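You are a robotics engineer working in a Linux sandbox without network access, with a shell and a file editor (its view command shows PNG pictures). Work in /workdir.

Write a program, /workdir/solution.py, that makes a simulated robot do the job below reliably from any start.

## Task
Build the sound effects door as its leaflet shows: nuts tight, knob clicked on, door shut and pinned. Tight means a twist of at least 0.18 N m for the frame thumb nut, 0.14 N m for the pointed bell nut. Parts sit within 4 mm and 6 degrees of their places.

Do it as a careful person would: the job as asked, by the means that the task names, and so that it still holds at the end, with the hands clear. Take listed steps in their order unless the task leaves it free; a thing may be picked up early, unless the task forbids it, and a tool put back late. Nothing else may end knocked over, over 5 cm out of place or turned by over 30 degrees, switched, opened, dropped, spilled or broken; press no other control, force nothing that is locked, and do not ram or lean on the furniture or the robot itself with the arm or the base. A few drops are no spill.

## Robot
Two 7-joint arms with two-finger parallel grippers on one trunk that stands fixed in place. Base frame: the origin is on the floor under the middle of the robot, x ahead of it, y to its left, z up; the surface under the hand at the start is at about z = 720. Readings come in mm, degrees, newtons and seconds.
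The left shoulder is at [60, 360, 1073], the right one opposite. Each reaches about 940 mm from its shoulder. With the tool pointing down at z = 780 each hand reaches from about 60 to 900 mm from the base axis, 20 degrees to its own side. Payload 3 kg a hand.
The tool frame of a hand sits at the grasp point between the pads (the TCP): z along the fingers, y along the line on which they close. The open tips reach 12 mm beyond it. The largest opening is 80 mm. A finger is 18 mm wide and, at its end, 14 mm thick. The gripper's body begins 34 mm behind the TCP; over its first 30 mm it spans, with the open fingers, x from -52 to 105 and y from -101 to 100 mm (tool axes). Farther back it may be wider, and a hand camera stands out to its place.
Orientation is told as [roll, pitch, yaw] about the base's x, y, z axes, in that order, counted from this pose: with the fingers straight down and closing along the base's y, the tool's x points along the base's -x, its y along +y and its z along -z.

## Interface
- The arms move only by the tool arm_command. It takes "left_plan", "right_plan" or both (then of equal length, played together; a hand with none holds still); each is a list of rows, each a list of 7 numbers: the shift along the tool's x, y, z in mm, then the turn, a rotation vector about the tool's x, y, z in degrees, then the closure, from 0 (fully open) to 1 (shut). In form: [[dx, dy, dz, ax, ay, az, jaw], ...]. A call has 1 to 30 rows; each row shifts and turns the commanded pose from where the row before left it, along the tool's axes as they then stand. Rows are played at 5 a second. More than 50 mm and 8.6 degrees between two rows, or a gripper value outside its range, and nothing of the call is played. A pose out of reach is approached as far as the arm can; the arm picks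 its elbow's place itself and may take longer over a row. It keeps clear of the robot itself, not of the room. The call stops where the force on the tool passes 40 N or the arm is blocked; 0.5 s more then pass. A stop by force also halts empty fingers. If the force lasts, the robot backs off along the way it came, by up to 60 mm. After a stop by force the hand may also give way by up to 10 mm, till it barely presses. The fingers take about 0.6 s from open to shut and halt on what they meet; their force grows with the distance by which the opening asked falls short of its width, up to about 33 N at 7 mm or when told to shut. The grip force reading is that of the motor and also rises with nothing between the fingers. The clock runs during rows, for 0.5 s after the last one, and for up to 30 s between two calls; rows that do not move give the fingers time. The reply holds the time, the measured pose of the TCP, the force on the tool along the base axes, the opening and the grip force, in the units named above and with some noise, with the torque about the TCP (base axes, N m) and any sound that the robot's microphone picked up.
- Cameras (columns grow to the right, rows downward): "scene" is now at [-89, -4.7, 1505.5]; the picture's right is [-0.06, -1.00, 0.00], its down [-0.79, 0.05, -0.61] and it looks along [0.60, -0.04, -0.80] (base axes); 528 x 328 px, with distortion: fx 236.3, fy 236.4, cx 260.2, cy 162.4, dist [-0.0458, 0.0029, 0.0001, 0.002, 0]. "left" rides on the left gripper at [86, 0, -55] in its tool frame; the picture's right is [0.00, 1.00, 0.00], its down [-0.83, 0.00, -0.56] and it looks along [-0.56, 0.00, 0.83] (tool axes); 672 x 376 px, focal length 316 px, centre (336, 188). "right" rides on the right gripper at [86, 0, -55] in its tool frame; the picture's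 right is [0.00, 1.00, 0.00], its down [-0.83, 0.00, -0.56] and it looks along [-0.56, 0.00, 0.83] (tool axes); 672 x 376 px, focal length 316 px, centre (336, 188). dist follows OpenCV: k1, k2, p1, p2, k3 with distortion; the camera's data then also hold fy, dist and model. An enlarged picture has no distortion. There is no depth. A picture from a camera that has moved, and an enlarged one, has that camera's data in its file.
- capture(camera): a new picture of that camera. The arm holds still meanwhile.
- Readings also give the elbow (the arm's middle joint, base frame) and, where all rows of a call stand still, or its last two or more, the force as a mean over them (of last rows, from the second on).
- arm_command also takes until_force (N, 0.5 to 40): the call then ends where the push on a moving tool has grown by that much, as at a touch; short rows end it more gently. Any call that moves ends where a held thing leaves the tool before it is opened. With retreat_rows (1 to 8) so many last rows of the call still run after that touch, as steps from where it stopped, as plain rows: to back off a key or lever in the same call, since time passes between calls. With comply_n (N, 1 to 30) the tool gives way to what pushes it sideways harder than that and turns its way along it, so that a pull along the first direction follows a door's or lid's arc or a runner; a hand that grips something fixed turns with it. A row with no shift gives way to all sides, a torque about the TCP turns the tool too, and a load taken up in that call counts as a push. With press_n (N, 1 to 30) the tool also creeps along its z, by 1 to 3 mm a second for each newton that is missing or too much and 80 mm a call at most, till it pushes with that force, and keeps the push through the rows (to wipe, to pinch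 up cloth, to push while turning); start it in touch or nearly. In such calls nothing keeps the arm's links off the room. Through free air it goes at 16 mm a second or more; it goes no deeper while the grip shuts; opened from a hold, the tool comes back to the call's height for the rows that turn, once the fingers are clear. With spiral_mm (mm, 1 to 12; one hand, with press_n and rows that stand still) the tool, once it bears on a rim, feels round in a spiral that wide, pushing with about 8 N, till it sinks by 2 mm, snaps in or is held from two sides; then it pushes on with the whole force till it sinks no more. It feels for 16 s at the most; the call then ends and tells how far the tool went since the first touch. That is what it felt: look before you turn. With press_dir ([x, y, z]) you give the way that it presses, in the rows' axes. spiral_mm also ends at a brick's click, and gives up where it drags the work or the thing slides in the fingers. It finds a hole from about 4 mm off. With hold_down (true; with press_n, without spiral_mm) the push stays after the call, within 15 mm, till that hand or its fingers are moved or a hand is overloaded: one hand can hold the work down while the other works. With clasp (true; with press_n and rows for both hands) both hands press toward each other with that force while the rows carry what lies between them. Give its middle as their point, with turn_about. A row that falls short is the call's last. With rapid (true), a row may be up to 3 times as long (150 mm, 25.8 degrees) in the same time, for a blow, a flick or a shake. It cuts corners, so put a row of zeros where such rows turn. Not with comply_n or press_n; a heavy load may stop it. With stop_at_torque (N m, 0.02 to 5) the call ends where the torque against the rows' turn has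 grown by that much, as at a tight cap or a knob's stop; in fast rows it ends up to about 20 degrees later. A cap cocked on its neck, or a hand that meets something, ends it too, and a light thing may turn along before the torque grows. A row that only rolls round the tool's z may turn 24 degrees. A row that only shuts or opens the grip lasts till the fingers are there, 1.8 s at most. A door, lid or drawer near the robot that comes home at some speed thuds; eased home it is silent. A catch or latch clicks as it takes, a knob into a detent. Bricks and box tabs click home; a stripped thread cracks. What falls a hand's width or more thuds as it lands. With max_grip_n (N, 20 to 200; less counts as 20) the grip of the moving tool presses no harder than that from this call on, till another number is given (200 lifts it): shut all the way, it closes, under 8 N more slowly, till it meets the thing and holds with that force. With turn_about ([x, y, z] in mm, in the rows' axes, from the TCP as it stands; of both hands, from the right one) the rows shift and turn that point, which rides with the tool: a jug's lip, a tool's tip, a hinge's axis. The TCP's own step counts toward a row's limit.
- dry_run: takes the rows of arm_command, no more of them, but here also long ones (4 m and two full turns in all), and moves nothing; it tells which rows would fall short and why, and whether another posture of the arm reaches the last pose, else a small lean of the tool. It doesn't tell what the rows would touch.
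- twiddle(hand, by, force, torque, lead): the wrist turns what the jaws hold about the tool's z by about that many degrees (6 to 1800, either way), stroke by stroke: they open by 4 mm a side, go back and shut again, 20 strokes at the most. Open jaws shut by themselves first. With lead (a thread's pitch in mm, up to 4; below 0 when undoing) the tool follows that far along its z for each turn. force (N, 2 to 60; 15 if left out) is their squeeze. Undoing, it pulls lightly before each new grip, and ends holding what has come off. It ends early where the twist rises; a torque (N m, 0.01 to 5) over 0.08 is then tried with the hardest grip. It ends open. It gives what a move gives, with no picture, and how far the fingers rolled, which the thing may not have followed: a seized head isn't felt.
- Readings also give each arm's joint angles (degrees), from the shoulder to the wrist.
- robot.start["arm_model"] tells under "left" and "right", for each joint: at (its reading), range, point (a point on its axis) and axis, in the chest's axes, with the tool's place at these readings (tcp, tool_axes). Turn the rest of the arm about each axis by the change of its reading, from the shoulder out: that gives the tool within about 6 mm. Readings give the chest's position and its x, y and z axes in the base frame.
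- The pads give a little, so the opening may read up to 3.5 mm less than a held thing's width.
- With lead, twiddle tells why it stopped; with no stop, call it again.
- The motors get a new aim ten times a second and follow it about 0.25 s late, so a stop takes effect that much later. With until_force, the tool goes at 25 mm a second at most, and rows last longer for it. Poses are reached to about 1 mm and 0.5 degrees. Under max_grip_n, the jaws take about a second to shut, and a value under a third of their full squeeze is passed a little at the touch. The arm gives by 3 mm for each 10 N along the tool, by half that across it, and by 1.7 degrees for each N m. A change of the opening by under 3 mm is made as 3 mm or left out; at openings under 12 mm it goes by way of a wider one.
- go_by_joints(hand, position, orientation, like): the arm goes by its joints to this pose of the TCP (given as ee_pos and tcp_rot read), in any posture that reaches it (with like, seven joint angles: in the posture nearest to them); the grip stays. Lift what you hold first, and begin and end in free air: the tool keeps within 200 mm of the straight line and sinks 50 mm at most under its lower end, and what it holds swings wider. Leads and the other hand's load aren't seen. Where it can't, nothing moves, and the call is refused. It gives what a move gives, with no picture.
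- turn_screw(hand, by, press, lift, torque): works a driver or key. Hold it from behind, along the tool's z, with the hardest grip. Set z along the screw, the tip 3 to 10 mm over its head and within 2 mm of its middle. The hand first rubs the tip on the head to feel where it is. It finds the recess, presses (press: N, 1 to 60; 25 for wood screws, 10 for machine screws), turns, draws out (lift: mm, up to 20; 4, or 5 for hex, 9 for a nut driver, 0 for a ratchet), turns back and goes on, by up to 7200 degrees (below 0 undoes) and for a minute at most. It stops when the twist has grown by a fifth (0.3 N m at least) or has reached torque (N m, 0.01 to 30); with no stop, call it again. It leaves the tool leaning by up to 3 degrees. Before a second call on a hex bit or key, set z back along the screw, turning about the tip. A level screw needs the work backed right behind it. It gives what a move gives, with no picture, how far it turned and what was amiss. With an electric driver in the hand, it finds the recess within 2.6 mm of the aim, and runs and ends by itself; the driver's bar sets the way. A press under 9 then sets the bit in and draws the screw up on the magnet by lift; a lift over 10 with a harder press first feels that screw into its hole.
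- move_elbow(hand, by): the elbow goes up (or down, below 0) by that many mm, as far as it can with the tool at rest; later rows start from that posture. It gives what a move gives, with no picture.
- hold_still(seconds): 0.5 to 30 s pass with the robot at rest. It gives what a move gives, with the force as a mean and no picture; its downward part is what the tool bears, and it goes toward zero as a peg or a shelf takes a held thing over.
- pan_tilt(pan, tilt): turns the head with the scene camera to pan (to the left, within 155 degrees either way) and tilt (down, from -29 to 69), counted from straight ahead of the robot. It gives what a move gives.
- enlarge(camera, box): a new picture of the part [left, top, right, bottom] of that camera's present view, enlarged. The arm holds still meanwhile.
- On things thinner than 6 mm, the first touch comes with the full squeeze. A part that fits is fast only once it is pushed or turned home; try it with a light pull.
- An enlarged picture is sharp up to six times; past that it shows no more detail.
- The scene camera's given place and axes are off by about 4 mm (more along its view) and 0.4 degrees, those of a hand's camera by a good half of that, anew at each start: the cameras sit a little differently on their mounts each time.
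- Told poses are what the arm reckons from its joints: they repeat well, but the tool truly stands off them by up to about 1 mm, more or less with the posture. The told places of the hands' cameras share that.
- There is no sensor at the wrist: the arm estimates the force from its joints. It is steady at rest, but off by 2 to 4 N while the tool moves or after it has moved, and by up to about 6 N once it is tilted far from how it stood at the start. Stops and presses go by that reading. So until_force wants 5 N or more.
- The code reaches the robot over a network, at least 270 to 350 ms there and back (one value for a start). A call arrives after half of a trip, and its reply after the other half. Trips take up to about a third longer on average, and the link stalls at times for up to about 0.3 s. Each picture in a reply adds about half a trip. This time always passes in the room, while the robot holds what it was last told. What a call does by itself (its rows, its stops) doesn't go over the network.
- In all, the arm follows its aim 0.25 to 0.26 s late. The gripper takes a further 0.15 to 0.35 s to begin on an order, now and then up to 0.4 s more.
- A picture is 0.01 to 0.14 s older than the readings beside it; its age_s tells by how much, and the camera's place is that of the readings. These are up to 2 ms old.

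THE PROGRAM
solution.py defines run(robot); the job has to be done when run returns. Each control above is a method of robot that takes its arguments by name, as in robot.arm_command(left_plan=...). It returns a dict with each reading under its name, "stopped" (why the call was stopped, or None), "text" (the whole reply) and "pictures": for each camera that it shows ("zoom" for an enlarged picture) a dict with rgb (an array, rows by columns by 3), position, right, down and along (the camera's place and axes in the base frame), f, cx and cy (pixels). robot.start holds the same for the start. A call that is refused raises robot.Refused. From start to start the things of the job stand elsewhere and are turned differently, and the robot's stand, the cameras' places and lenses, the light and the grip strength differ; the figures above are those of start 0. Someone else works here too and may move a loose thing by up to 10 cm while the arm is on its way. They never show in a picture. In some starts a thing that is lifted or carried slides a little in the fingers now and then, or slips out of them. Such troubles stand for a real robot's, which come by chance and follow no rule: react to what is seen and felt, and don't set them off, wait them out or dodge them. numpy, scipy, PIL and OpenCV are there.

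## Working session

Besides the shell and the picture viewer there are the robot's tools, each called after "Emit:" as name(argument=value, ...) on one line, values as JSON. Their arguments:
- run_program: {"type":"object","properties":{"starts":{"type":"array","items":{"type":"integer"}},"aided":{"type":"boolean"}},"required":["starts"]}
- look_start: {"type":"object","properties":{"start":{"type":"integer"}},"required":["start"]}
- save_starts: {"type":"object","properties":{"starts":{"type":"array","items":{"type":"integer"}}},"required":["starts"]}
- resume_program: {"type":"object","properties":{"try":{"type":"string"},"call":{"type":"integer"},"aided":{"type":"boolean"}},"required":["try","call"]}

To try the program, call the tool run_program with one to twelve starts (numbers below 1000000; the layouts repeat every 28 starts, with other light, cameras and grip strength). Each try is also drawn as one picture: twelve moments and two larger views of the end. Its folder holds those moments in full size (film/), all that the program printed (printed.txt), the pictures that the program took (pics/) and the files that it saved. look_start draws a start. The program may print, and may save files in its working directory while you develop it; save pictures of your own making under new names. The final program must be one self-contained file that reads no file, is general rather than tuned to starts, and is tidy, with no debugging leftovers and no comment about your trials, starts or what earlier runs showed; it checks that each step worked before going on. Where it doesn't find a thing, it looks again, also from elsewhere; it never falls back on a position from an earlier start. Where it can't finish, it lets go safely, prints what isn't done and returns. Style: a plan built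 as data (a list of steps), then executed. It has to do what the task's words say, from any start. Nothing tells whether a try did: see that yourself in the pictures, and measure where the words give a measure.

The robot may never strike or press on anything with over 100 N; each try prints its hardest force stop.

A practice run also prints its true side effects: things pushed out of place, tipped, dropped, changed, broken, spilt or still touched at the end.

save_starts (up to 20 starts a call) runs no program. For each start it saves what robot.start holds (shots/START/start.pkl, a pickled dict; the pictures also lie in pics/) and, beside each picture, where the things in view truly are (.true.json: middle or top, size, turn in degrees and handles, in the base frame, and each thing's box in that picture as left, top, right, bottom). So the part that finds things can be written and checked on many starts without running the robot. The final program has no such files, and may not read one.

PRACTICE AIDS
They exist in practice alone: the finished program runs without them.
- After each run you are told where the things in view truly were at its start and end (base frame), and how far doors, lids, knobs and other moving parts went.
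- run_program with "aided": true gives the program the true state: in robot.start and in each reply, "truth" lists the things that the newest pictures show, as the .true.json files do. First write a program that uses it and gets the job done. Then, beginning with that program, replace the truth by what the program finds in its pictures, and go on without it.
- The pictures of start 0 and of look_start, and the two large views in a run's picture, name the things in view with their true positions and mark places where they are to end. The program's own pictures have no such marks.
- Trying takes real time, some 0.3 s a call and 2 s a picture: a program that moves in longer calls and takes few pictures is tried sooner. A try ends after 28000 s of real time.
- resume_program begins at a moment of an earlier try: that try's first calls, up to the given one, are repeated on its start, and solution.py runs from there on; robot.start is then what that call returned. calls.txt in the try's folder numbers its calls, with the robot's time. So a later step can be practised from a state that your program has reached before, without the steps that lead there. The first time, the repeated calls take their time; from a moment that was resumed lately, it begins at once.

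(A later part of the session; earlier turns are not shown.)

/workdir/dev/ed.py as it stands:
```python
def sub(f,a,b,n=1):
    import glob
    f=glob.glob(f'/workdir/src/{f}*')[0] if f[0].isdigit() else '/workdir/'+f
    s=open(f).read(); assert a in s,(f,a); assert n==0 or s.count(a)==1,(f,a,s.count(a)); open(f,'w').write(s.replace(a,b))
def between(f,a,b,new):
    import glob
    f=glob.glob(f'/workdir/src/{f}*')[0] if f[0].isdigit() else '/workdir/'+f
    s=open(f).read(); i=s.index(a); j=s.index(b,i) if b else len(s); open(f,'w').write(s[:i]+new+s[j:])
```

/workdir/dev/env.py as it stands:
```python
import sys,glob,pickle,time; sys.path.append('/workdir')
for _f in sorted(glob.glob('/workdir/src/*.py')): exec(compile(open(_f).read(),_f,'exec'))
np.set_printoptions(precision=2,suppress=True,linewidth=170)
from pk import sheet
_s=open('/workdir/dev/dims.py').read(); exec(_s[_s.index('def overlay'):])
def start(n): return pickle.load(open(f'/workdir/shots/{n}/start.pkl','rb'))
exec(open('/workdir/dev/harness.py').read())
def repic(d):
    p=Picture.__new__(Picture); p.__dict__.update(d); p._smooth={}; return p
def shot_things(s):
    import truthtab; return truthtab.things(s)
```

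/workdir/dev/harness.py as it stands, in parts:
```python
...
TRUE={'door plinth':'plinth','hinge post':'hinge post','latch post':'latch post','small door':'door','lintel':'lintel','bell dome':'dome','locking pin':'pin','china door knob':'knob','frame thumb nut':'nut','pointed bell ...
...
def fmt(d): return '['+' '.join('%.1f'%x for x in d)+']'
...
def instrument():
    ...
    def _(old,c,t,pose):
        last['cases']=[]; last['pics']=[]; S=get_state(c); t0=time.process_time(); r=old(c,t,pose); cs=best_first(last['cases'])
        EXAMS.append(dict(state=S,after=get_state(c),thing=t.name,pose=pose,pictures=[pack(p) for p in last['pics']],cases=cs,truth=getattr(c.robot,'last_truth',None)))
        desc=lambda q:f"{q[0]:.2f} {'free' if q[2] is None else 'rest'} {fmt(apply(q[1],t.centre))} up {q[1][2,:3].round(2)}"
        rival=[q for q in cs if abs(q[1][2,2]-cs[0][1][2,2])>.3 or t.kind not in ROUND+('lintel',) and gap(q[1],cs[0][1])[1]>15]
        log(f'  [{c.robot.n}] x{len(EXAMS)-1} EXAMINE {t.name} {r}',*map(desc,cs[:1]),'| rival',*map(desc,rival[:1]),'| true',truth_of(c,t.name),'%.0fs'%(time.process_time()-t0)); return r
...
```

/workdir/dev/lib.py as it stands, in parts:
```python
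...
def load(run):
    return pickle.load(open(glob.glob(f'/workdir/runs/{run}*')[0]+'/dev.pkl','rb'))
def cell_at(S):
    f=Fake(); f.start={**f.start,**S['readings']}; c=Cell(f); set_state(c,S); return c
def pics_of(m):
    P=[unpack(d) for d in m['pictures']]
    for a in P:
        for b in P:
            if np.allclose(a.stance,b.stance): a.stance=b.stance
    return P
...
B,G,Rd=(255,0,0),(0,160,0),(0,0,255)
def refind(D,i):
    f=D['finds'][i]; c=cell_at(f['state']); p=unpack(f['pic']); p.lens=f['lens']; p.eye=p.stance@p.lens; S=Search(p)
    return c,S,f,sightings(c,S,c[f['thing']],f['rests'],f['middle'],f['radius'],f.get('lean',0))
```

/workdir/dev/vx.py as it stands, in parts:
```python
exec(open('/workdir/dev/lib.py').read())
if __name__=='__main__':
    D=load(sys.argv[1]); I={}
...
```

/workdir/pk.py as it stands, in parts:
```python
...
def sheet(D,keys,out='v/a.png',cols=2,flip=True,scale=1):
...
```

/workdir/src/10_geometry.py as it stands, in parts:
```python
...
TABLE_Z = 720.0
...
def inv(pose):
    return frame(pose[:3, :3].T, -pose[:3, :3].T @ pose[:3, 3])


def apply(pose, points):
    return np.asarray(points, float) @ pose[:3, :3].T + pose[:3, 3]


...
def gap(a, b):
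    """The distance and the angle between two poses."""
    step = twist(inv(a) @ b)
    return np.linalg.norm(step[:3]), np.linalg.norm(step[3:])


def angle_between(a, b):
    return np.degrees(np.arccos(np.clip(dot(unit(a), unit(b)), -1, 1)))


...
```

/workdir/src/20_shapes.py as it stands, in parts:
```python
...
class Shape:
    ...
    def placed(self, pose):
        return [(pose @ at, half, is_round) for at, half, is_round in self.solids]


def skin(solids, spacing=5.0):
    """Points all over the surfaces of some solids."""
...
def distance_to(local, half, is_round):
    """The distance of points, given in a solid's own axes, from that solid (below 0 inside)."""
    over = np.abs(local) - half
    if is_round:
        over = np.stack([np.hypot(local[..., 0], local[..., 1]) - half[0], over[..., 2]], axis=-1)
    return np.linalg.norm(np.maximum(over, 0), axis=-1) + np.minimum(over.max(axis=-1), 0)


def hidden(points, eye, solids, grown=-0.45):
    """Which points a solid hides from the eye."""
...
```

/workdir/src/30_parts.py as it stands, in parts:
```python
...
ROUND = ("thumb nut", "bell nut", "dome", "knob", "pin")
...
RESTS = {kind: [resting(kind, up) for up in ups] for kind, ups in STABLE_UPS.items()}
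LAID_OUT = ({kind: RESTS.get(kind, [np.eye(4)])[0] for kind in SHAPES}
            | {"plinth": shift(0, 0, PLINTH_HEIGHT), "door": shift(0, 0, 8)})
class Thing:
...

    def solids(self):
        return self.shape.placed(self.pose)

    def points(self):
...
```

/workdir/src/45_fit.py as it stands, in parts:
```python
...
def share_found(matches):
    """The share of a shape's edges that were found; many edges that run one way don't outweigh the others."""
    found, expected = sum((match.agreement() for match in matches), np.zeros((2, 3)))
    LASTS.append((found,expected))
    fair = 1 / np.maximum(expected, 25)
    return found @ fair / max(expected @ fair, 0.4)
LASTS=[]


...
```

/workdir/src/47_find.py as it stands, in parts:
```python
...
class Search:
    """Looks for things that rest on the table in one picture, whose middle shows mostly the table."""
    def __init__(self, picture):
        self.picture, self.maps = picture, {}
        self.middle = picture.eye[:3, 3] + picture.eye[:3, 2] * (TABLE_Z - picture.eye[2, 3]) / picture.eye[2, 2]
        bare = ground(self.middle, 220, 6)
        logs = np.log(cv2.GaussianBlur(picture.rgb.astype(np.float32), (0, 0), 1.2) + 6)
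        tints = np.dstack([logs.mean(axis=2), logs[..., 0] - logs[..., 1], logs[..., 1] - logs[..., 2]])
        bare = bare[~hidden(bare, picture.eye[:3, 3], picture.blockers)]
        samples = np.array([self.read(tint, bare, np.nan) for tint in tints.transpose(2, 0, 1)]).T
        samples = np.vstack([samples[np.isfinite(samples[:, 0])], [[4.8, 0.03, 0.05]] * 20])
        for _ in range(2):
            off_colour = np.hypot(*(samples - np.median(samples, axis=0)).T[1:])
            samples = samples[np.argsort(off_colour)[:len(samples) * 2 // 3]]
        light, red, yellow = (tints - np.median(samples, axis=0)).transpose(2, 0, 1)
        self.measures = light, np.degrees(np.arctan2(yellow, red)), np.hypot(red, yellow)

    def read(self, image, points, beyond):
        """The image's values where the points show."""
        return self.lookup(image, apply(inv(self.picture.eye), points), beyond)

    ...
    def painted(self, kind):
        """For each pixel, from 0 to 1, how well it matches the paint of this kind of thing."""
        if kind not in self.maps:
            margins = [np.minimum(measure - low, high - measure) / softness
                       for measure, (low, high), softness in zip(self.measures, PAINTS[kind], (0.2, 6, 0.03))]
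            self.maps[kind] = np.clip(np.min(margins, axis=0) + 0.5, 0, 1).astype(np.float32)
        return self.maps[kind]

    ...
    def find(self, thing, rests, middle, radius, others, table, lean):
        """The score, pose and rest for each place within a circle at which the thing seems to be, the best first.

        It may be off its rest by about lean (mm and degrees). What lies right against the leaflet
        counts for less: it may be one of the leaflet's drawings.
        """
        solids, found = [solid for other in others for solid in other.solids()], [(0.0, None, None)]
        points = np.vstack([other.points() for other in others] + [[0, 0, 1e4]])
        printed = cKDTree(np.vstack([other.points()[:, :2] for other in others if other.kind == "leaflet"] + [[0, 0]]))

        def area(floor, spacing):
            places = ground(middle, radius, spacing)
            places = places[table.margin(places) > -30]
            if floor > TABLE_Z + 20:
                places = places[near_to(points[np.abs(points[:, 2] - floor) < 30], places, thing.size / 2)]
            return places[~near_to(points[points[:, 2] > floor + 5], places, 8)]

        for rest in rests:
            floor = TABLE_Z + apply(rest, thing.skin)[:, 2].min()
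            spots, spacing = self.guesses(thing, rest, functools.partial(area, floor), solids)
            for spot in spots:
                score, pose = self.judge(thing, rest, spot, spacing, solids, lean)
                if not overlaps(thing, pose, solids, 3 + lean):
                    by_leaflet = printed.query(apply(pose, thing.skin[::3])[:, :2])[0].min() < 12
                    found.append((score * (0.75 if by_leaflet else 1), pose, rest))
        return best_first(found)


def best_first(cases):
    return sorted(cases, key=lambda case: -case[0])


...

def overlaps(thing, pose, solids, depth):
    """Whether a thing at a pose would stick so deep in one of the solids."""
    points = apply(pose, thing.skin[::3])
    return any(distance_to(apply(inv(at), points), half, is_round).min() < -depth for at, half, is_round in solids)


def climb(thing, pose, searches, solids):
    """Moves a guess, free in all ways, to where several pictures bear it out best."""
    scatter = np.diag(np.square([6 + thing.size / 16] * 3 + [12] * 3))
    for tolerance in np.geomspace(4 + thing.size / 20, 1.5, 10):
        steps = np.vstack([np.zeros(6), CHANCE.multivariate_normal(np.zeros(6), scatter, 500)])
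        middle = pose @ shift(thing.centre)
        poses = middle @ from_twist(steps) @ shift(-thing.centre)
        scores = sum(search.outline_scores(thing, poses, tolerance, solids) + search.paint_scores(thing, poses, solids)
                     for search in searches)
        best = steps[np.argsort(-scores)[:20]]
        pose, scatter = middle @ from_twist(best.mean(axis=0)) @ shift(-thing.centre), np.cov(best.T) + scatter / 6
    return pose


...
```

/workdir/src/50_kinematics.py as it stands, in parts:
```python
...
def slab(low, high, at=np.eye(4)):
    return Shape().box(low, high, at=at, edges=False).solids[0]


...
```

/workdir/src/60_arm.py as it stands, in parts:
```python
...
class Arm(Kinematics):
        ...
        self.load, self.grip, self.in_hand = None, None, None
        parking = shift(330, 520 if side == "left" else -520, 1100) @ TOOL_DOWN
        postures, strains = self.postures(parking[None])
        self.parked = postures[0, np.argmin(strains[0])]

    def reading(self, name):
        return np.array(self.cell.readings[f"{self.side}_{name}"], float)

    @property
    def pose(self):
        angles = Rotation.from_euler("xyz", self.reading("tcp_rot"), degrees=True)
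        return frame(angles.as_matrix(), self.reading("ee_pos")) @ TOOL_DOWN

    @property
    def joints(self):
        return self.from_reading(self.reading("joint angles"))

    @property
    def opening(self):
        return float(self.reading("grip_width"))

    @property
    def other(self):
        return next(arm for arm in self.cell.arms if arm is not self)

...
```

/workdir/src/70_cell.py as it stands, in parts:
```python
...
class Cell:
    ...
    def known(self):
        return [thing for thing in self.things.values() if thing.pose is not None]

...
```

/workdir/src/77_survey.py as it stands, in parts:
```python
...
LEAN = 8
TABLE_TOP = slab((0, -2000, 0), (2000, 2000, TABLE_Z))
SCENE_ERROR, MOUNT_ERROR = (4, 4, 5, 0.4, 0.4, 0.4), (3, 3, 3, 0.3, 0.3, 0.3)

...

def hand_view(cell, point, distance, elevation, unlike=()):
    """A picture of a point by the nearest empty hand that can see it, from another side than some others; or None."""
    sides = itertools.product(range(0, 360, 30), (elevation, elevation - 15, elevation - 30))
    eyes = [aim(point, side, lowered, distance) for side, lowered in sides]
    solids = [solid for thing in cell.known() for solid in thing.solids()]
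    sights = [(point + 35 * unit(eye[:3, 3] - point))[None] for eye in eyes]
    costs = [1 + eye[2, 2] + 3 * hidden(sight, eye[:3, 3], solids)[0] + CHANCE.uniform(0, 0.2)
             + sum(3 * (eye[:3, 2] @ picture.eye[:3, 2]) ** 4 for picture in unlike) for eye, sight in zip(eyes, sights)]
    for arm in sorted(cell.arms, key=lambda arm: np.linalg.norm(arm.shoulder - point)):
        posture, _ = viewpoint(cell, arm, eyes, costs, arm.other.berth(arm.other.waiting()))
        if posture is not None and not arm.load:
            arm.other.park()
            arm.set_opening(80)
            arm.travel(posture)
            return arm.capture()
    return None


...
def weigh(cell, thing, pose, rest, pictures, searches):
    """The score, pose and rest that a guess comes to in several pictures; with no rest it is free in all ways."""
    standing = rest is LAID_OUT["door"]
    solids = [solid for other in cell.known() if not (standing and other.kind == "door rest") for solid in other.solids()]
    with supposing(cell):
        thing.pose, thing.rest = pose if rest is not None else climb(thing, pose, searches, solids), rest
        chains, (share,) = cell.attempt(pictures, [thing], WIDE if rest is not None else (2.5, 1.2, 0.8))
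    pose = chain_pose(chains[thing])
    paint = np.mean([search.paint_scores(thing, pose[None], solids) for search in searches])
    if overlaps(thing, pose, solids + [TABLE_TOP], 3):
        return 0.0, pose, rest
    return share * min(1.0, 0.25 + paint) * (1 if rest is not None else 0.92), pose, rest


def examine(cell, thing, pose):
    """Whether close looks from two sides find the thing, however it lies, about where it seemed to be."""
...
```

```bash
cd /workdir; cat > /tmp/e.py <<'EOF'
exec(open('/workdir/dev/ed.py').read())
sub('45',"    LASTS.append((found,expected))\n","")
sub('45',"LASTS=[]\n","")
# only what can't have been knocked aside vetoes a fallen part's pose
sub('30','''    def solids(self):
        return self.shape.placed(self.pose)
''','''    @property
    def firm(self):
        """Whether it stays where it is when a part falls against it."""
        return self.kind not in RESTS or bool(self.fitted_by)

    def solids(self):
        return self.shape.placed(self.pose)
''')
sub('47','''        solids, found = [solid for other in others for solid in other.solids()], [(0.0, None, None)]
        points = np.vstack([other.points() for other in others] + [[0, 0, 1e4]])
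''','''        solids, found = [solid for other in others for solid in other.solids()], [(0.0, None, None)]
        in_the_way = [other for other in others if other.firm or not lean]
        points = np.vstack([other.points() for other in in_the_way] + [[0, 0, 1e4]])
''')
sub('47',"if not overlaps(thing, pose, solids, 3 + lean):","if not overlaps(thing, pose, in_the_way, 3 + lean):")
between('47','def overlaps(','def climb(','''def overlaps(thing, pose, others, depth):
    """Whether a thing at a pose would stick so deep in the table or in one of the others."""
    points = apply(pose, thing.skin[::3])
    return points[:, 2].min() < TABLE_Z - depth or any(
        distance_to(apply(inv(at), points), *solid).min() < -depth for other in others for at, *solid in other.solids())


''')
sub('77','TABLE_TOP = slab((0, -2000, 0), (2000, 2000, TABLE_Z))\n','')
sub('77','''    standing = rest is LAID_OUT["door"]
    solids = [solid for other in cell.known() if not (standing and other.kind == "door rest") for solid in other.solids()]
''','''    others = [other for other in cell.known() if not (rest is LAID_OUT["door"] and other.kind == "door rest")]
    solids = [solid for other in others for solid in other.solids()]
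''')
sub('77',"if overlaps(thing, pose, solids + [TABLE_TOP], 3):","if overlaps(thing, pose, [other for other in others if other.firm], 3):")
EOF
python3 /tmp/e.py; grep -n "slab" src/*.py | head; cat > dev/rx.py <<'EOF'
# replay exams: python3 dev/rx.py RUN [ids]
exec(open('/workdir/dev/lib.py').read())
def replay(D,i):
    x=D['exams'][i]; c=cell_at(x['state']); t=c[x['thing']]; P=pics_of(x); g=globals(); Q=list(P); cases=[]
    if not P: return c,t,[]
    g['hand_view']=lambda *a:Q.pop(0) if Q else None
    c.enlarge=lambda *a:[Q.pop(0)] if Q else []
    g['weigh']=lambda *a:(cases.append(WEIGH(*a)),cases[-1])[1]
    examine(c,t,x['pose']); return c,t,best_first(cases)
WEIGH=weigh
if __name__=='__main__':
    D=load(sys.argv[1])
    for i in list(map(int,sys.argv[2:])) or range(len(D['exams'])):
        c,t,cs=replay(D,i); x=D['exams'][i]
        desc=lambda q:f"{q[0]:.2f} {'free' if q[2] is None else 'rest'} {fmt(apply(q[1],t.centre))} up {q[1][2,:3].round(2)}"
        rival=[q for q in cs if abs(q[1][2,2]-cs[0][1][2,2])>.3 or t.kind not in ROUND+('lintel',) and (gap(q[1],cs[0][1])[1]>15 or gap(q[1],cs[0][1])[0]>6)]
        tr=[f"{q['centre']} {q.get('tilt')}" for q in x['truth'] or [] if TRUE.get(q['name']) in(t.name,t.name[-3:])]
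        print(sys.argv[1],i,t.name,'was %.2f'%x['cases'][0][0] if x['cases'] else '',*map(desc,cs[:1]),'| rival',*map(desc,rival[:1]),*tr,flush=True)
EOF
(python3 dev/rx.py 027_start11 > /tmp/a.txt 2>&1; python3 dev/rx.py 027_start9 >> /tmp/a.txt 2>&1) & (python3 dev/rx.py 027_start10 > /tmp/b.txt 2>&1; python3 dev/rx.py 027_start3 >> /tmp/b.txt 2>&1); wait; cat /tmp/a.txt /tmp/b.txt | cut -c4-220
```

```text
src/50_kinematics.py:15:def slab(low, high, at=np.eye(4)):
src/50_kinematics.py:30:        (4, slab((-52, -69, -230), (52, 69, 52), shift(0, 59 * mirror, 0))),
src/50_kinematics.py:32:        (5, slab((0, -48, -42), (88, 50, 42))),
src/50_kinematics.py:38:    slab((-21, -103, -100), (21, 103, -34)),
src/50_kinematics.py:39:    slab((-32, -32, -102), (32, 32, -85)),
src/50_kinematics.py:40:    slab((-53, -18, -82), (-28, 18, -44)),
src/50_kinematics.py:41:    slab((-14, -16, -15), (14, 16, 15), shift(94, 0, -66) @ turn(Y, -34)),
src/50_kinematics.py:43:    slab((-32, -92, -152), (32, 92, -100)),
src/50_kinematics.py:47:    slab((-8.8, 0, -5.5), (8.8, 14.5, 12)),
src/50_kinematics.py:48:    slab((-9.6, 8, -16), (9.6, 21, -5.5)),
_start11 0 second nut was 0.96 0.97 rest [684.1 78.9 727.6] up [ 0. -0.  1.] | rival 0.60 rest [685.4 78.2 728.4] up [-0.  0. -1.] [502.0, 345.0, 727.0] 0 [684.0, 78.0, 727.0] 0
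_start11 1 second nut was 0.97 0.97 rest [668.8 94.7 727.5] up [0. 0. 1.] | rival 0.52 rest [670.0 93.7 728.0] up [-0.  0. -1.] [502.0, 345.0, 727.0] 0 [669.0, 94.0, 727.0] 0
_start11 2 hinge post was 0.31 0.81 rest [564.5 273.9 733.3] up [-1.  0. -0.] | rival 0.52 rest [559.5 277.3 735.0] up [ 1. -0. -0.] [572.0, 278.0, 734.0] 90
_start11 3 hinge post was 0.37 0.63 rest [424.0 110.0 736.9] up [ 0.69  0.72 -0.  ] | rival 0.62 free [420.4 105.6 736.2] up [ 0.92  0.39 -0.01] [572.0, 278.0, 734.0] 90
_start11 4 hinge post was 0.52 0.59 rest [422.7 111.6 736.6] up [ 0.69  0.72 -0.  ] | rival 0.43 rest [495.9 149.5 734.9] up [ 1.  0. -0.] [572.0, 278.0, 734.0] 90
_start11 5 hinge post was 0.43 0.89 rest [564.4 273.6 733.4] up [-1.  0. -0.] | rival 0.66 rest [559.3 277.2 735.0] up [ 1. -0. -0.] [572.0, 278.0, 734.0] 90
_start11 6 hinge post was 0.36 0.56 rest [418.0 103.0 737.2] up [0.69 0.72 0.  ] | rival 0.43 rest [478.5 158.6 734.4] up [ 1. -0. -0.] [572.0, 278.0, 734.0] 90
_start11 7 hinge post was 0.36 0.50 rest [420.2 105.3 737.2] up [ 0.69  0.72 -0.  ] | rival 0.41 rest [424.0 111.0 736.9] up [ 0.69  0.72 -0.  ] [572.0, 278.0, 734.0] 90
_start11 8 hinge post was 0.68 0.84 rest [563.8 274.0 733.3] up [-1.  0.  0.] | rival 0.66 rest [558.8 277.6 734.9] up [ 1. -0.  0.] [572.0, 278.0, 734.0] 90
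_start11 9 hinge post was 0.27 0.79 rest [564.1 273.7 733.3] up [-1.  0. -0.] | rival 0.48 rest [557.1 263.7 735.3] up [1. 0. 0.] [572.0, 278.0, 734.0] 90
_start11 10 hinge post was 0.50 0.92 rest [564.2 273.9 733.4] up [-1.  0.  0.] | rival 0.66 rest [559.0 277.4 735.0] up [ 1.  0. -0.] [572.0, 278.0, 734.0] 90
_start11 11 hinge post was 0.44 0.50 free [413.1 115.8 734.7] up [-1.    0.09  0.01] | rival 0.41 rest [491.4 146.9 736.8] up [ 0.69  0.72 -0.  ] [572.0, 278.0, 734.0] 90
_start11 12 hinge post was 0.48 0.48 rest [418.4 101.7 737.3] up [0.69 0.72 0.  ] | rival 0.43 rest [412.0 111.7 737.1] up [0.69 0.72 0.  ] [572.0, 278.0, 734.0] 90
_start11 13 hinge post was 0.46 0.43 rest [423.6 107.7 737.6] up [ 0.69  0.72 -0.  ] | rival 0.39 free [412.1 116.0 733.8] up [-1.    0.03 -0.  ] [572.0, 278.0, 734.0] 90
_start11 14 hinge post was 0.25 0.74 rest [564.2 274.1 733.4] up [-1.  0.  0.] | rival 0.47 rest [558.3 265.5 735.1] up [1. 0. 0.] [572.0, 278.0, 734.0] 90
_start11 15 hinge post was 0.68 0.90 rest [564.2 273.8 733.4] up [-1.  0. -0.] | rival 0.68 rest [559.1 277.5 735.0] up [ 1. -0. -0.] [572.0, 278.0, 734.0] 90
_start9 0 hinge post was 0.39 0.42 free [405.4 257.8 768.3] up [ 0.78  0.52 -0.36] | rival 0.39 free [400.8 258.2 766.0] up [ 0.8   0.58 -0.18] [887.0, 504.0, 734.0] 90
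_start9 1 hinge post was 0.28 0.55 rest [433.7 -57.5 737.0] up [0.69 0.72 0.  ] | rival 0.46 rest [511.4 -18.3 733.9] up [ 1. -0.  0.] [887.0, 504.0, 734.0] 90
_start9 2 hinge post was 0.93 0.90 rest [878.2 503.1 735.0] up [ 1. -0. -0.] | rival 0.66 rest [875.4 497.5 733.5] up [-1.  0.  0.] [887.0, 504.0, 734.0] 90
_start10 0 knob  | rival [692.0, -18.0, 734.0] 180
_start10 1 knob  | rival [692.0, -18.0, 734.0] 180
_start10 2 knob was 0.23 0.23 rest [800.2 -228.5 774.4] up [0.93 0.   0.38] | rival 0.17 free [845.3 -192.4 760.1] up [ 0.99 -0.02 -0.14] [692.0, -18.0, 734.0] 180
_start10 3 knob  | rival [692.0, -18.0, 734.0] 180
_start10 4 knob  | rival [692.0, -18.0, 734.0] 180
_start10 5 knob  | rival [692.0, -18.0, 734.0] 180
_start10 6 knob was 0.21 0.27 rest [813.2 164.8 733.3] up [ 0.93 -0.    0.38] | rival 0.26 rest [815.3 166.8 737.0] up [-0.  0.  1.] [692.0, -18.0, 734.0] 180
_start10 7 knob was 0.39 0.37 free [927.7 -53.0 744.5] up [-0.28 -0.21  0.94] | rival 0.37 free [923.2 -51.3 737.9] up [0.76 0.49 0.43] [692.0, -18.0, 734.0] 180
_start10 8 knob was 0.23 0.25 free [376.4 -300.2 768.2] up [0.91 0.1  0.39] | rival 0.15 rest [368.2 -273.0 732.7] up [ 1. -0. -0.] [692.0, -18.0, 734.0] 180
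_start10 9 knob  | rival [692.0, -18.0, 734.0] 180
_start10 10 knob was 0.20 0.23 free [842.2 -198.4 758.0] up [ 0.99 -0.1  -0.04] | rival [692.0, -18.0, 734.0] 180
_start10 11 knob was 0.59 0.58 rest [691.6 -18.7 729.2] up [ 0.  0. -1.] | rival 0.51 rest [695.5 -18.6 736.7] up [ 0. -0.  1.] [692.0, -18.0, 734.0] 180
_start10 12 pin was 0.92 0.94 rest [587.9 -396.2 726.8] up [ 1. -0. -0.] | rival 0.49 rest [594.0 -393.1 735.0] up [ 0.  0. -1.] [583.0, -399.0, 727.0] 90
_start10 13 second nut was 0.94 0.96 rest [675.9 -65.9 727.6] up [ 0. -0.  1.] | rival 0.66 rest [677.3 -65.8 728.6] up [-0. -0. -1.] [474.0, 133.0, 727.0] 0 [676.0, -66.0, 727.0] 0
_start10 14 second nut was 0.26 0.29 rest [531.5 -483.5 732.6] up [ 1. -0.  0.] | rival 0.27 free [527.9 -480.3 734.7] up [0.82 0.41 0.4 ] [474.0, 133.0, 727.0] 0 [634.0, -481.0, 727.0] 0
_start10 15 second nut  | rival [474.0, 133.0, 727.0] 0 [634.0, -481.0, 727.0] 0
_start10 16 second nut was 0.98 0.98 rest [633.7 -480.8 727.7] up [-0.  0.  1.] | rival 0.57 rest [633.9 -482.2 728.5] up [-0.  0. -1.] [474.0, 133.0, 727.0] 0 [634.0, -481.0, 727.0] 0
_start10 17 hinge post was 0.91 0.88 rest [731.2 159.9 733.3] up [-1. -0. -0.] | rival 0.67 rest [737.0 162.3 735.0] up [ 1.  0. -0.] [730.0, 152.0, 734.0] 90
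_start10 18 latch post was 0.87 0.88 free [402.2 -53.0 755.2] up [-1.  0.  0.] | rival 0.74 free [403.5 -51.6 748.4] up [1. 0. 0.] [398.0, -63.0, 756.0] 90
_start10 19 knob was 0.98 0.98 rest [664.9 274.9 737.6] up [-0.  0.  1.] | rival 0.45 rest [663.4 277.9 734.0] up [ 0.93 -0.    0.38] [664.0, 276.0, 733.0] 0
_start10 20 dome  | rival [768.0, 1.0, 729.0] 0
_start10 21 dome was 0.29 0.33 rest [862.7 -138.7 767.9] up [-0.  0. -1.] | rival 0.22 rest [908.2 -102.0 768.5] up [-0. -0.  1.] [768.0, 1.0, 729.0] 0
_start10 22 dome was 0.87 0.91 rest [768.3 1.0 729.5] up [0. 0. 1.] | rival 0.57 rest [767.6 4.2 728.7] up [ 0.  0. -1.] [768.0, 1.0, 729.0] 0
_start3 0 pin was 0.92 0.96 rest [678.2 411.1 726.7] up [ 1.  0. -0.] | rival 0.38 rest [669.5 409.4 735.7] up [ 0. -0. -1.] [683.0, 414.0, 727.0] 90
_start3 1 lintel was 0.98 0.96 rest [437.7 13.1 732.8] up [-0.  0.  1.] | rival 0.34 rest [439.0 14.2 733.2] up [0. 1. 0.] [438.0, 14.0, 746.0] 0
_start3 2 dome  | rival [835.0, 234.0, 729.0] 180
_start3 3 dome was 0.47 0.60 free [907.5 8.5 747.0] up [-0.47 -0.31 -0.83] | rival 0.23 rest [851.5 -17.3 769.1] up [ 0. -0.  1.] [835.0, 234.0, 729.0] 180
_start3 4 dome was 0.98 0.98 rest [835.6 233.8 729.0] up [-0. -0. -1.] | rival 0.55 rest [834.0 228.8 729.7] up [0. 0. 1.] [835.0, 234.0, 729.0] 180
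```

```bash
cd /workdir; cat > /tmp/k.py <<'EOF'
exec(open('/workdir/dev/lib.py').read())
D=load('027_start10'); x=D['exams'][11]; c=cell_at(x['state']); t=c['knob']; pose=x['cases'][0][1]; I={}
for k,p in enumerate(pics_of(x)):
    I[f'{k}']=dict(rgb=p.rgb)
    if k%2==0:
        S=Search(p); pts=apply(pose,t.body); ok=~hidden(pts,p.eye[:3,3],p.blockers)
        M=np.array([S.read(m,pts,np.nan) for m in S.measures]).T
        print(np.round(M[np.argsort(M[:,2])][::4],2).tolist())
sheet(I,list(I),'v/a.png',2,True,.7)
EOF
python3 /tmp/k.py
```

```text
[[0.41999998688697815, 68.30999755859375, 0.07000000029802322], [0.3700000047683716, 64.05000305175781, 0.09000000357627869], [0.3499999940395355, 65.30999755859375, 0.09000000357627869], [0.3499999940395355, 66.0, 0.10000000149011612], [0.3400000035762787, 67.63999938964844, 0.10999999940395355], [-0.1899999976158142, 66.19000244140625, 0.11999999731779099], [0.009999999776482582, 68.58999633789062, 0.3400000035762787], [-0.28999999165534973, 75.73999786376953, 0.8500000238418579], [-1.1399999856948853, 67.66999816894531, 0.949999988079071], [-0.4399999976158142, 77.56999969482422, 1.149999976158142], [-0.7900000214576721, 76.05000305175781, 1.2999999523162842], [-0.5899999737739563, 78.98999786376953, 1.399999976158142], [-0.6499999761581421, 79.91000366210938, 1.5], [-0.7799999713897705, 79.76000213623047, 1.5800000429153442], [-0.8399999737739563, 79.91000366210938, 1.659999966621399]]
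[[0.6399999856948853, 142.91000366210938, 0.029999999329447746], [0.5799999833106995, 61.95000076293945, 0.07000000029802322], [0.5, 67.94000244140625, 0.07000000029802322], [0.4300000071525574, 65.43000030517578, 0.07999999821186066], [0.4099999964237213, 63.349998474121094, 0.07999999821186066], [0.3799999952316284, 64.16999816894531, 0.10000000149011612], [-0.28999999165534973, 59.369998931884766, 0.10999999940395355], [-0.27000001072883606, 65.5, 0.11999999731779099], [-0.3400000035762787, 59.43000030517578, 0.12999999523162842], [0.1599999964237213, 66.70999908447266, 0.18000000715255737], [-0.6600000262260437, 73.38999938964844, 0.8999999761581421], [-0.699999988079071, 76.58000183105469, 1.1200000047683716], [-0.7400000095367432, 79.7300033569336, 1.4800000190734863], [-0.9900000095367432, 79.36000061035156, 1.649999976158142], [-0.9599999785423279, 80.66000366210938, 1.7599999904632568]]
```

View /workdir/v/a.png

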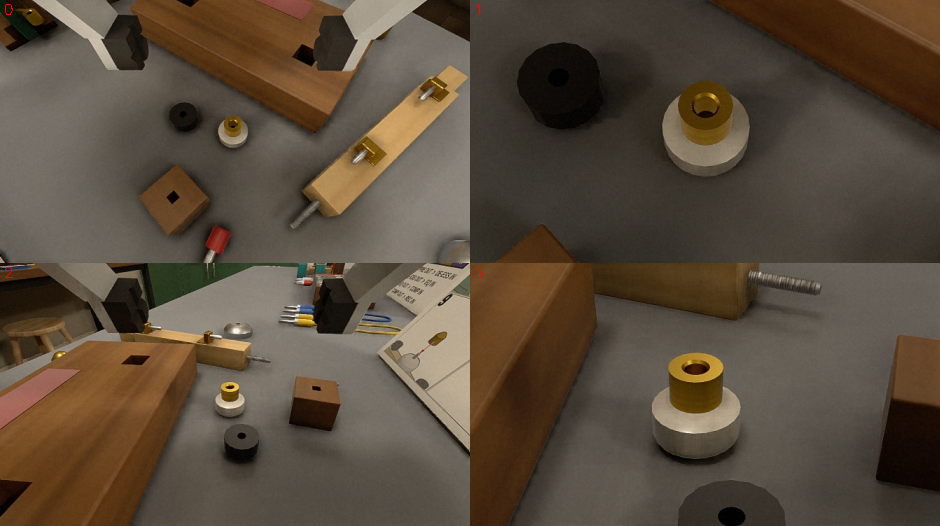

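```bash
cd /workdir; cat > /tmp/e.py <<'EOF'
exec(open('/workdir/dev/ed.py').read())
sub('47','''.astype(np.float32)
        return self.maps[kind]
''','''.astype(np.float32)
            if kind == "knob":  # its neck is of brass
                self.maps[kind] = np.maximum(self.maps[kind], 0.7 * self.painted("bell nut"))
        return self.maps[kind]
''')
EOF
python3 /tmp/e.py; cat > dev/rf.py <<'EOF'
# replay survey finds: python3 dev/rf.py RUN...
exec(open('/workdir/dev/lib.py').read())
for run in sys.argv[1:]:
    D=load(run); out=[]
    for i,f in enumerate(D['finds']):
        if f.get('lean') or len(f.get('rests',[0]))>1: continue
        if 'rests' not in f: f['rests']=[LAID_OUT[f['thing'] if f['thing'] in LAID_OUT else 'thumb nut']]
        try: c,S,f,r=refind(D,i)
        except Exception as e: out.append(f'{i} ERR {e!r}'[:60]); continue
        old=f['found'][0]; t=c[f['thing']]
        far=lambda A,B:A is None or B is None or gap(A,B)[0]>8 or t.kind in('plinth','door','pin','hinge post','latch post') and angle_between(A[:3,0]+A[:3,2],B[:3,0]+B[:3,2])>20
        o=max([s for s,P,_ in r if P is not None and far(P,r[0][1])],default=0)
        out.append(f"{S.picture.camera[0]}:{t.name[:5].strip()} {old[0]*100:.0f}>{r[0][0]*100:.0f}/{o*100:.0f}"+('!!' if far(old[1],r[0][1]) else ''))
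    print(run,' '.join(out),flush=True)
EOF
time ((python3 dev/rf.py 027_start11 027_start9 026_start0 026_start1/ 026_start2 026_start4 026_start5 > /tmp/a.txt 2>&1) & (python3 dev/rf.py 027_start10 027_start3 026_start12 026_start6 026_start7 026_start8 > /tmp/b.txt 2>&1); wait); cat /tmp/a.txt /tmp/b.txt | cut -c1-700
```

```text
027_start11 s:plint 99>95/80 s:door 90>87/56 s:hinge 93>94/55 s:latch 91>90/63 s:linte 97>96/0 s:leafl 65>64/50 s:pin b 99>99/0 s:first 100>99/96 s:secon 96>96/69 s:bell 100>100/58 s:pin 82>82/0 s:knob 95>95/49 s:dome 87>83/30 l:plint 100>99/79 l:first 97>98/0 l:secon 93>95/48 l:bell 96>96/0 l:pin 74>80/58 l:knob 100>100/0 l:dome 90>91/52
027_start9 s:plint 98>95/80 s:door 96>95/65 s:hinge 96>97/62 s:latch 94>90/59 s:linte 99>98/51 s:leafl 75>76/48 s:pin b 98>98/0 s:first 99>99/97 s:secon 97>97/39 s:bell 100>100/46 s:pin 92>87/65 s:knob 91>91/54 s:dome 98>96/48 l:plint 100>100/79 l:first 85>84/50 l:secon 86>88/56 r:bell 94>92/0 l:pin 100>98/65 l:knob 100>100/0 r:dome 95>95/56
026_start0 s:plint 96>96/81 s:door 93>90/0 s:hinge 98>97/57 s:latch 94>91/51 s:linte 99>96/45 s:leafl 58>76/58!! s:pin b 100>100/0 s:first 99>99/97 s:secon 97>97/26 s:bell 100>100/52 s:pin 81>81/72 s:knob 58>58/42 s:dome 85>80/51 r:plint 97>98/71 l:first 99>99/0 l:secon 98>98/0 l:bell 94>92/0 r:pin 95>93/57 r:knob 0>0/0!! s:knob 66>61/21 r:knob 100>99/0 l:dome 76>80/0
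Traceback (most recent call last):
  File "/workdir/dev/rf.py", line 4, in <module>
    D=load(run); out=[]
  File "<string>", line 5, in load
NotADirectoryError: [Errno 20] Not a directory: '/workdir/runs/026_start1/dev.pkl/dev.pkl'
027_start10 s:plint 99>97/81 s:door 91>90/0 s:hinge 97>97/63 s:latch 93>89/57 s:linte 99>99/43 s:leafl 80>81/51 s:pin b 96>96/0 s:first 99>99/98 s:secon 98>98/54 s:bell 100>100/54 s:pin 89>89/81 s:knob 100>100/62 s:dome 87>84/40 r:plint 95>96/64 l:first 97>94/0 r:secon 96>96/53 l:bell 90>87/0 r:pin 88>91/67 r:knob 100>100/0 l:dome 65>65/0
027_start3 s:plint 89>83/54 s:door 93>91/0 s:hinge 99>98/56 s:latch 97>94/61 s:linte 98>96/0 s:leafl 65>64/55 s:pin b 98>97/0 s:first 97>99/93 s:secon 93>93/35 s:bell 100>100/40 s:pin 88>90/79 s:knob 98>96/53 s:dome 92>92/27 l:plint 99>99/79 l:first 95>96/0 l:secon 95>96/0 l:bell 91>91/0 l:pin 95>96/72 l:knob 100>100/0 l:dome 89>91/0
026_start12 s:plint 95>91/80 s:door 91>90/0 s:hinge 96>97/62 s:latch 96>93/55 s:linte 98>97/49 s:leafl 60>72/70!! s:pin b 100>99/0 s:first 100>99/89 s:secon 91>89/53 s:bell 100>100/53 s:pin 84>86/68 s:knob 96>96/57 s:dome 89>91/47 l:plint 64>0/0!! r:first 93>93/0 l:secon 75>98/0 l:bell 90>79/0 l:pin 0>17/14!! s:pin 83>82/76 l:pin 0>5/3!!
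026_start6 s:plint 100>97/81 s:door 93>91/0 s:hinge 99>99/58 s:latch 98>95/60 s:linte 98>95/48 s:leafl 75>74/49 s:pin b 98>98/0 s:first 99>99/99 s:secon 99>99/36 s:bell 100>100/64 s:pin 97>97/65 s:knob 98>98/79 s:dome 96>92/35 l:plint 98>99/81 l:first 97>97/0 r:secon 98>98/47 l:bell 86>92/0 l:pin 95>96/65 l:knob 100>100/0 l:dome 81>86/0 s:hinge 97>99/56 l:hinge 93>96/49
026_start7 s:plint 92>92/76 s:door 81>81/0 s:hinge 93>93/57 s:latch 95>89/51 s:linte 97>95/38 s:leafl 75>76/61 s:pin b 98>99/0 s:first 97>97/95 s:secon 96>95/38 s:bell 100>100/54 s:pin 95>90/77 s:knob 88>89/53 s:dome 94>92/37 l:plint 81>99/0 l:first 88>91/51 l:secon 72>68/61 r:bell 86>82/0 r:pin 92>92/50 l:knob 100>100/0 l:dome 94>94/0 s:pin 80>84/65 l:pin 91>86/56
026_start8 s:plint 83>69/55 s:door 86>84/0 s:hinge 94>96/54 s:latch 87>86/51 s:linte 99>96/0 s:leafl 63>71/41 s:pin b 99>99/0 s:first 98>98/41 s:secon 34>77/41!! s:bell 100>100/67 s:pin 86>86/69 s:knob 90>89/50 s:dome 86>88/16 r:plint 97>98/60 r:first 97>97/0 s:secon 41>41/38 r:secon 90>89/54 r:secon 99>99/0 r:bell 98>100/0 r:pin 83>87/71 r:knob 100>100/0 r:dome 94>96/50 s:first 53>57/0 r:first 57>63/61 r:first 72>72/71 r:first 66>68/59 s:first 60>61/55 r:first 54>55/55!! r:first 82>75/71!! s:first 52>56/42 s:first 32>39/32 s:first 70>65/60 r:first 69>71/24 r:first 63>65/48 r:first 64>58/57!! r:first 39>48/42!! r:first 33>60/34!! r:first 12>22/18!! r:first 52>54/43 r:first 0>0/0!! r:first 64
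real	4m36.222s
user	6m24.909s
sys	0m3.697s
```

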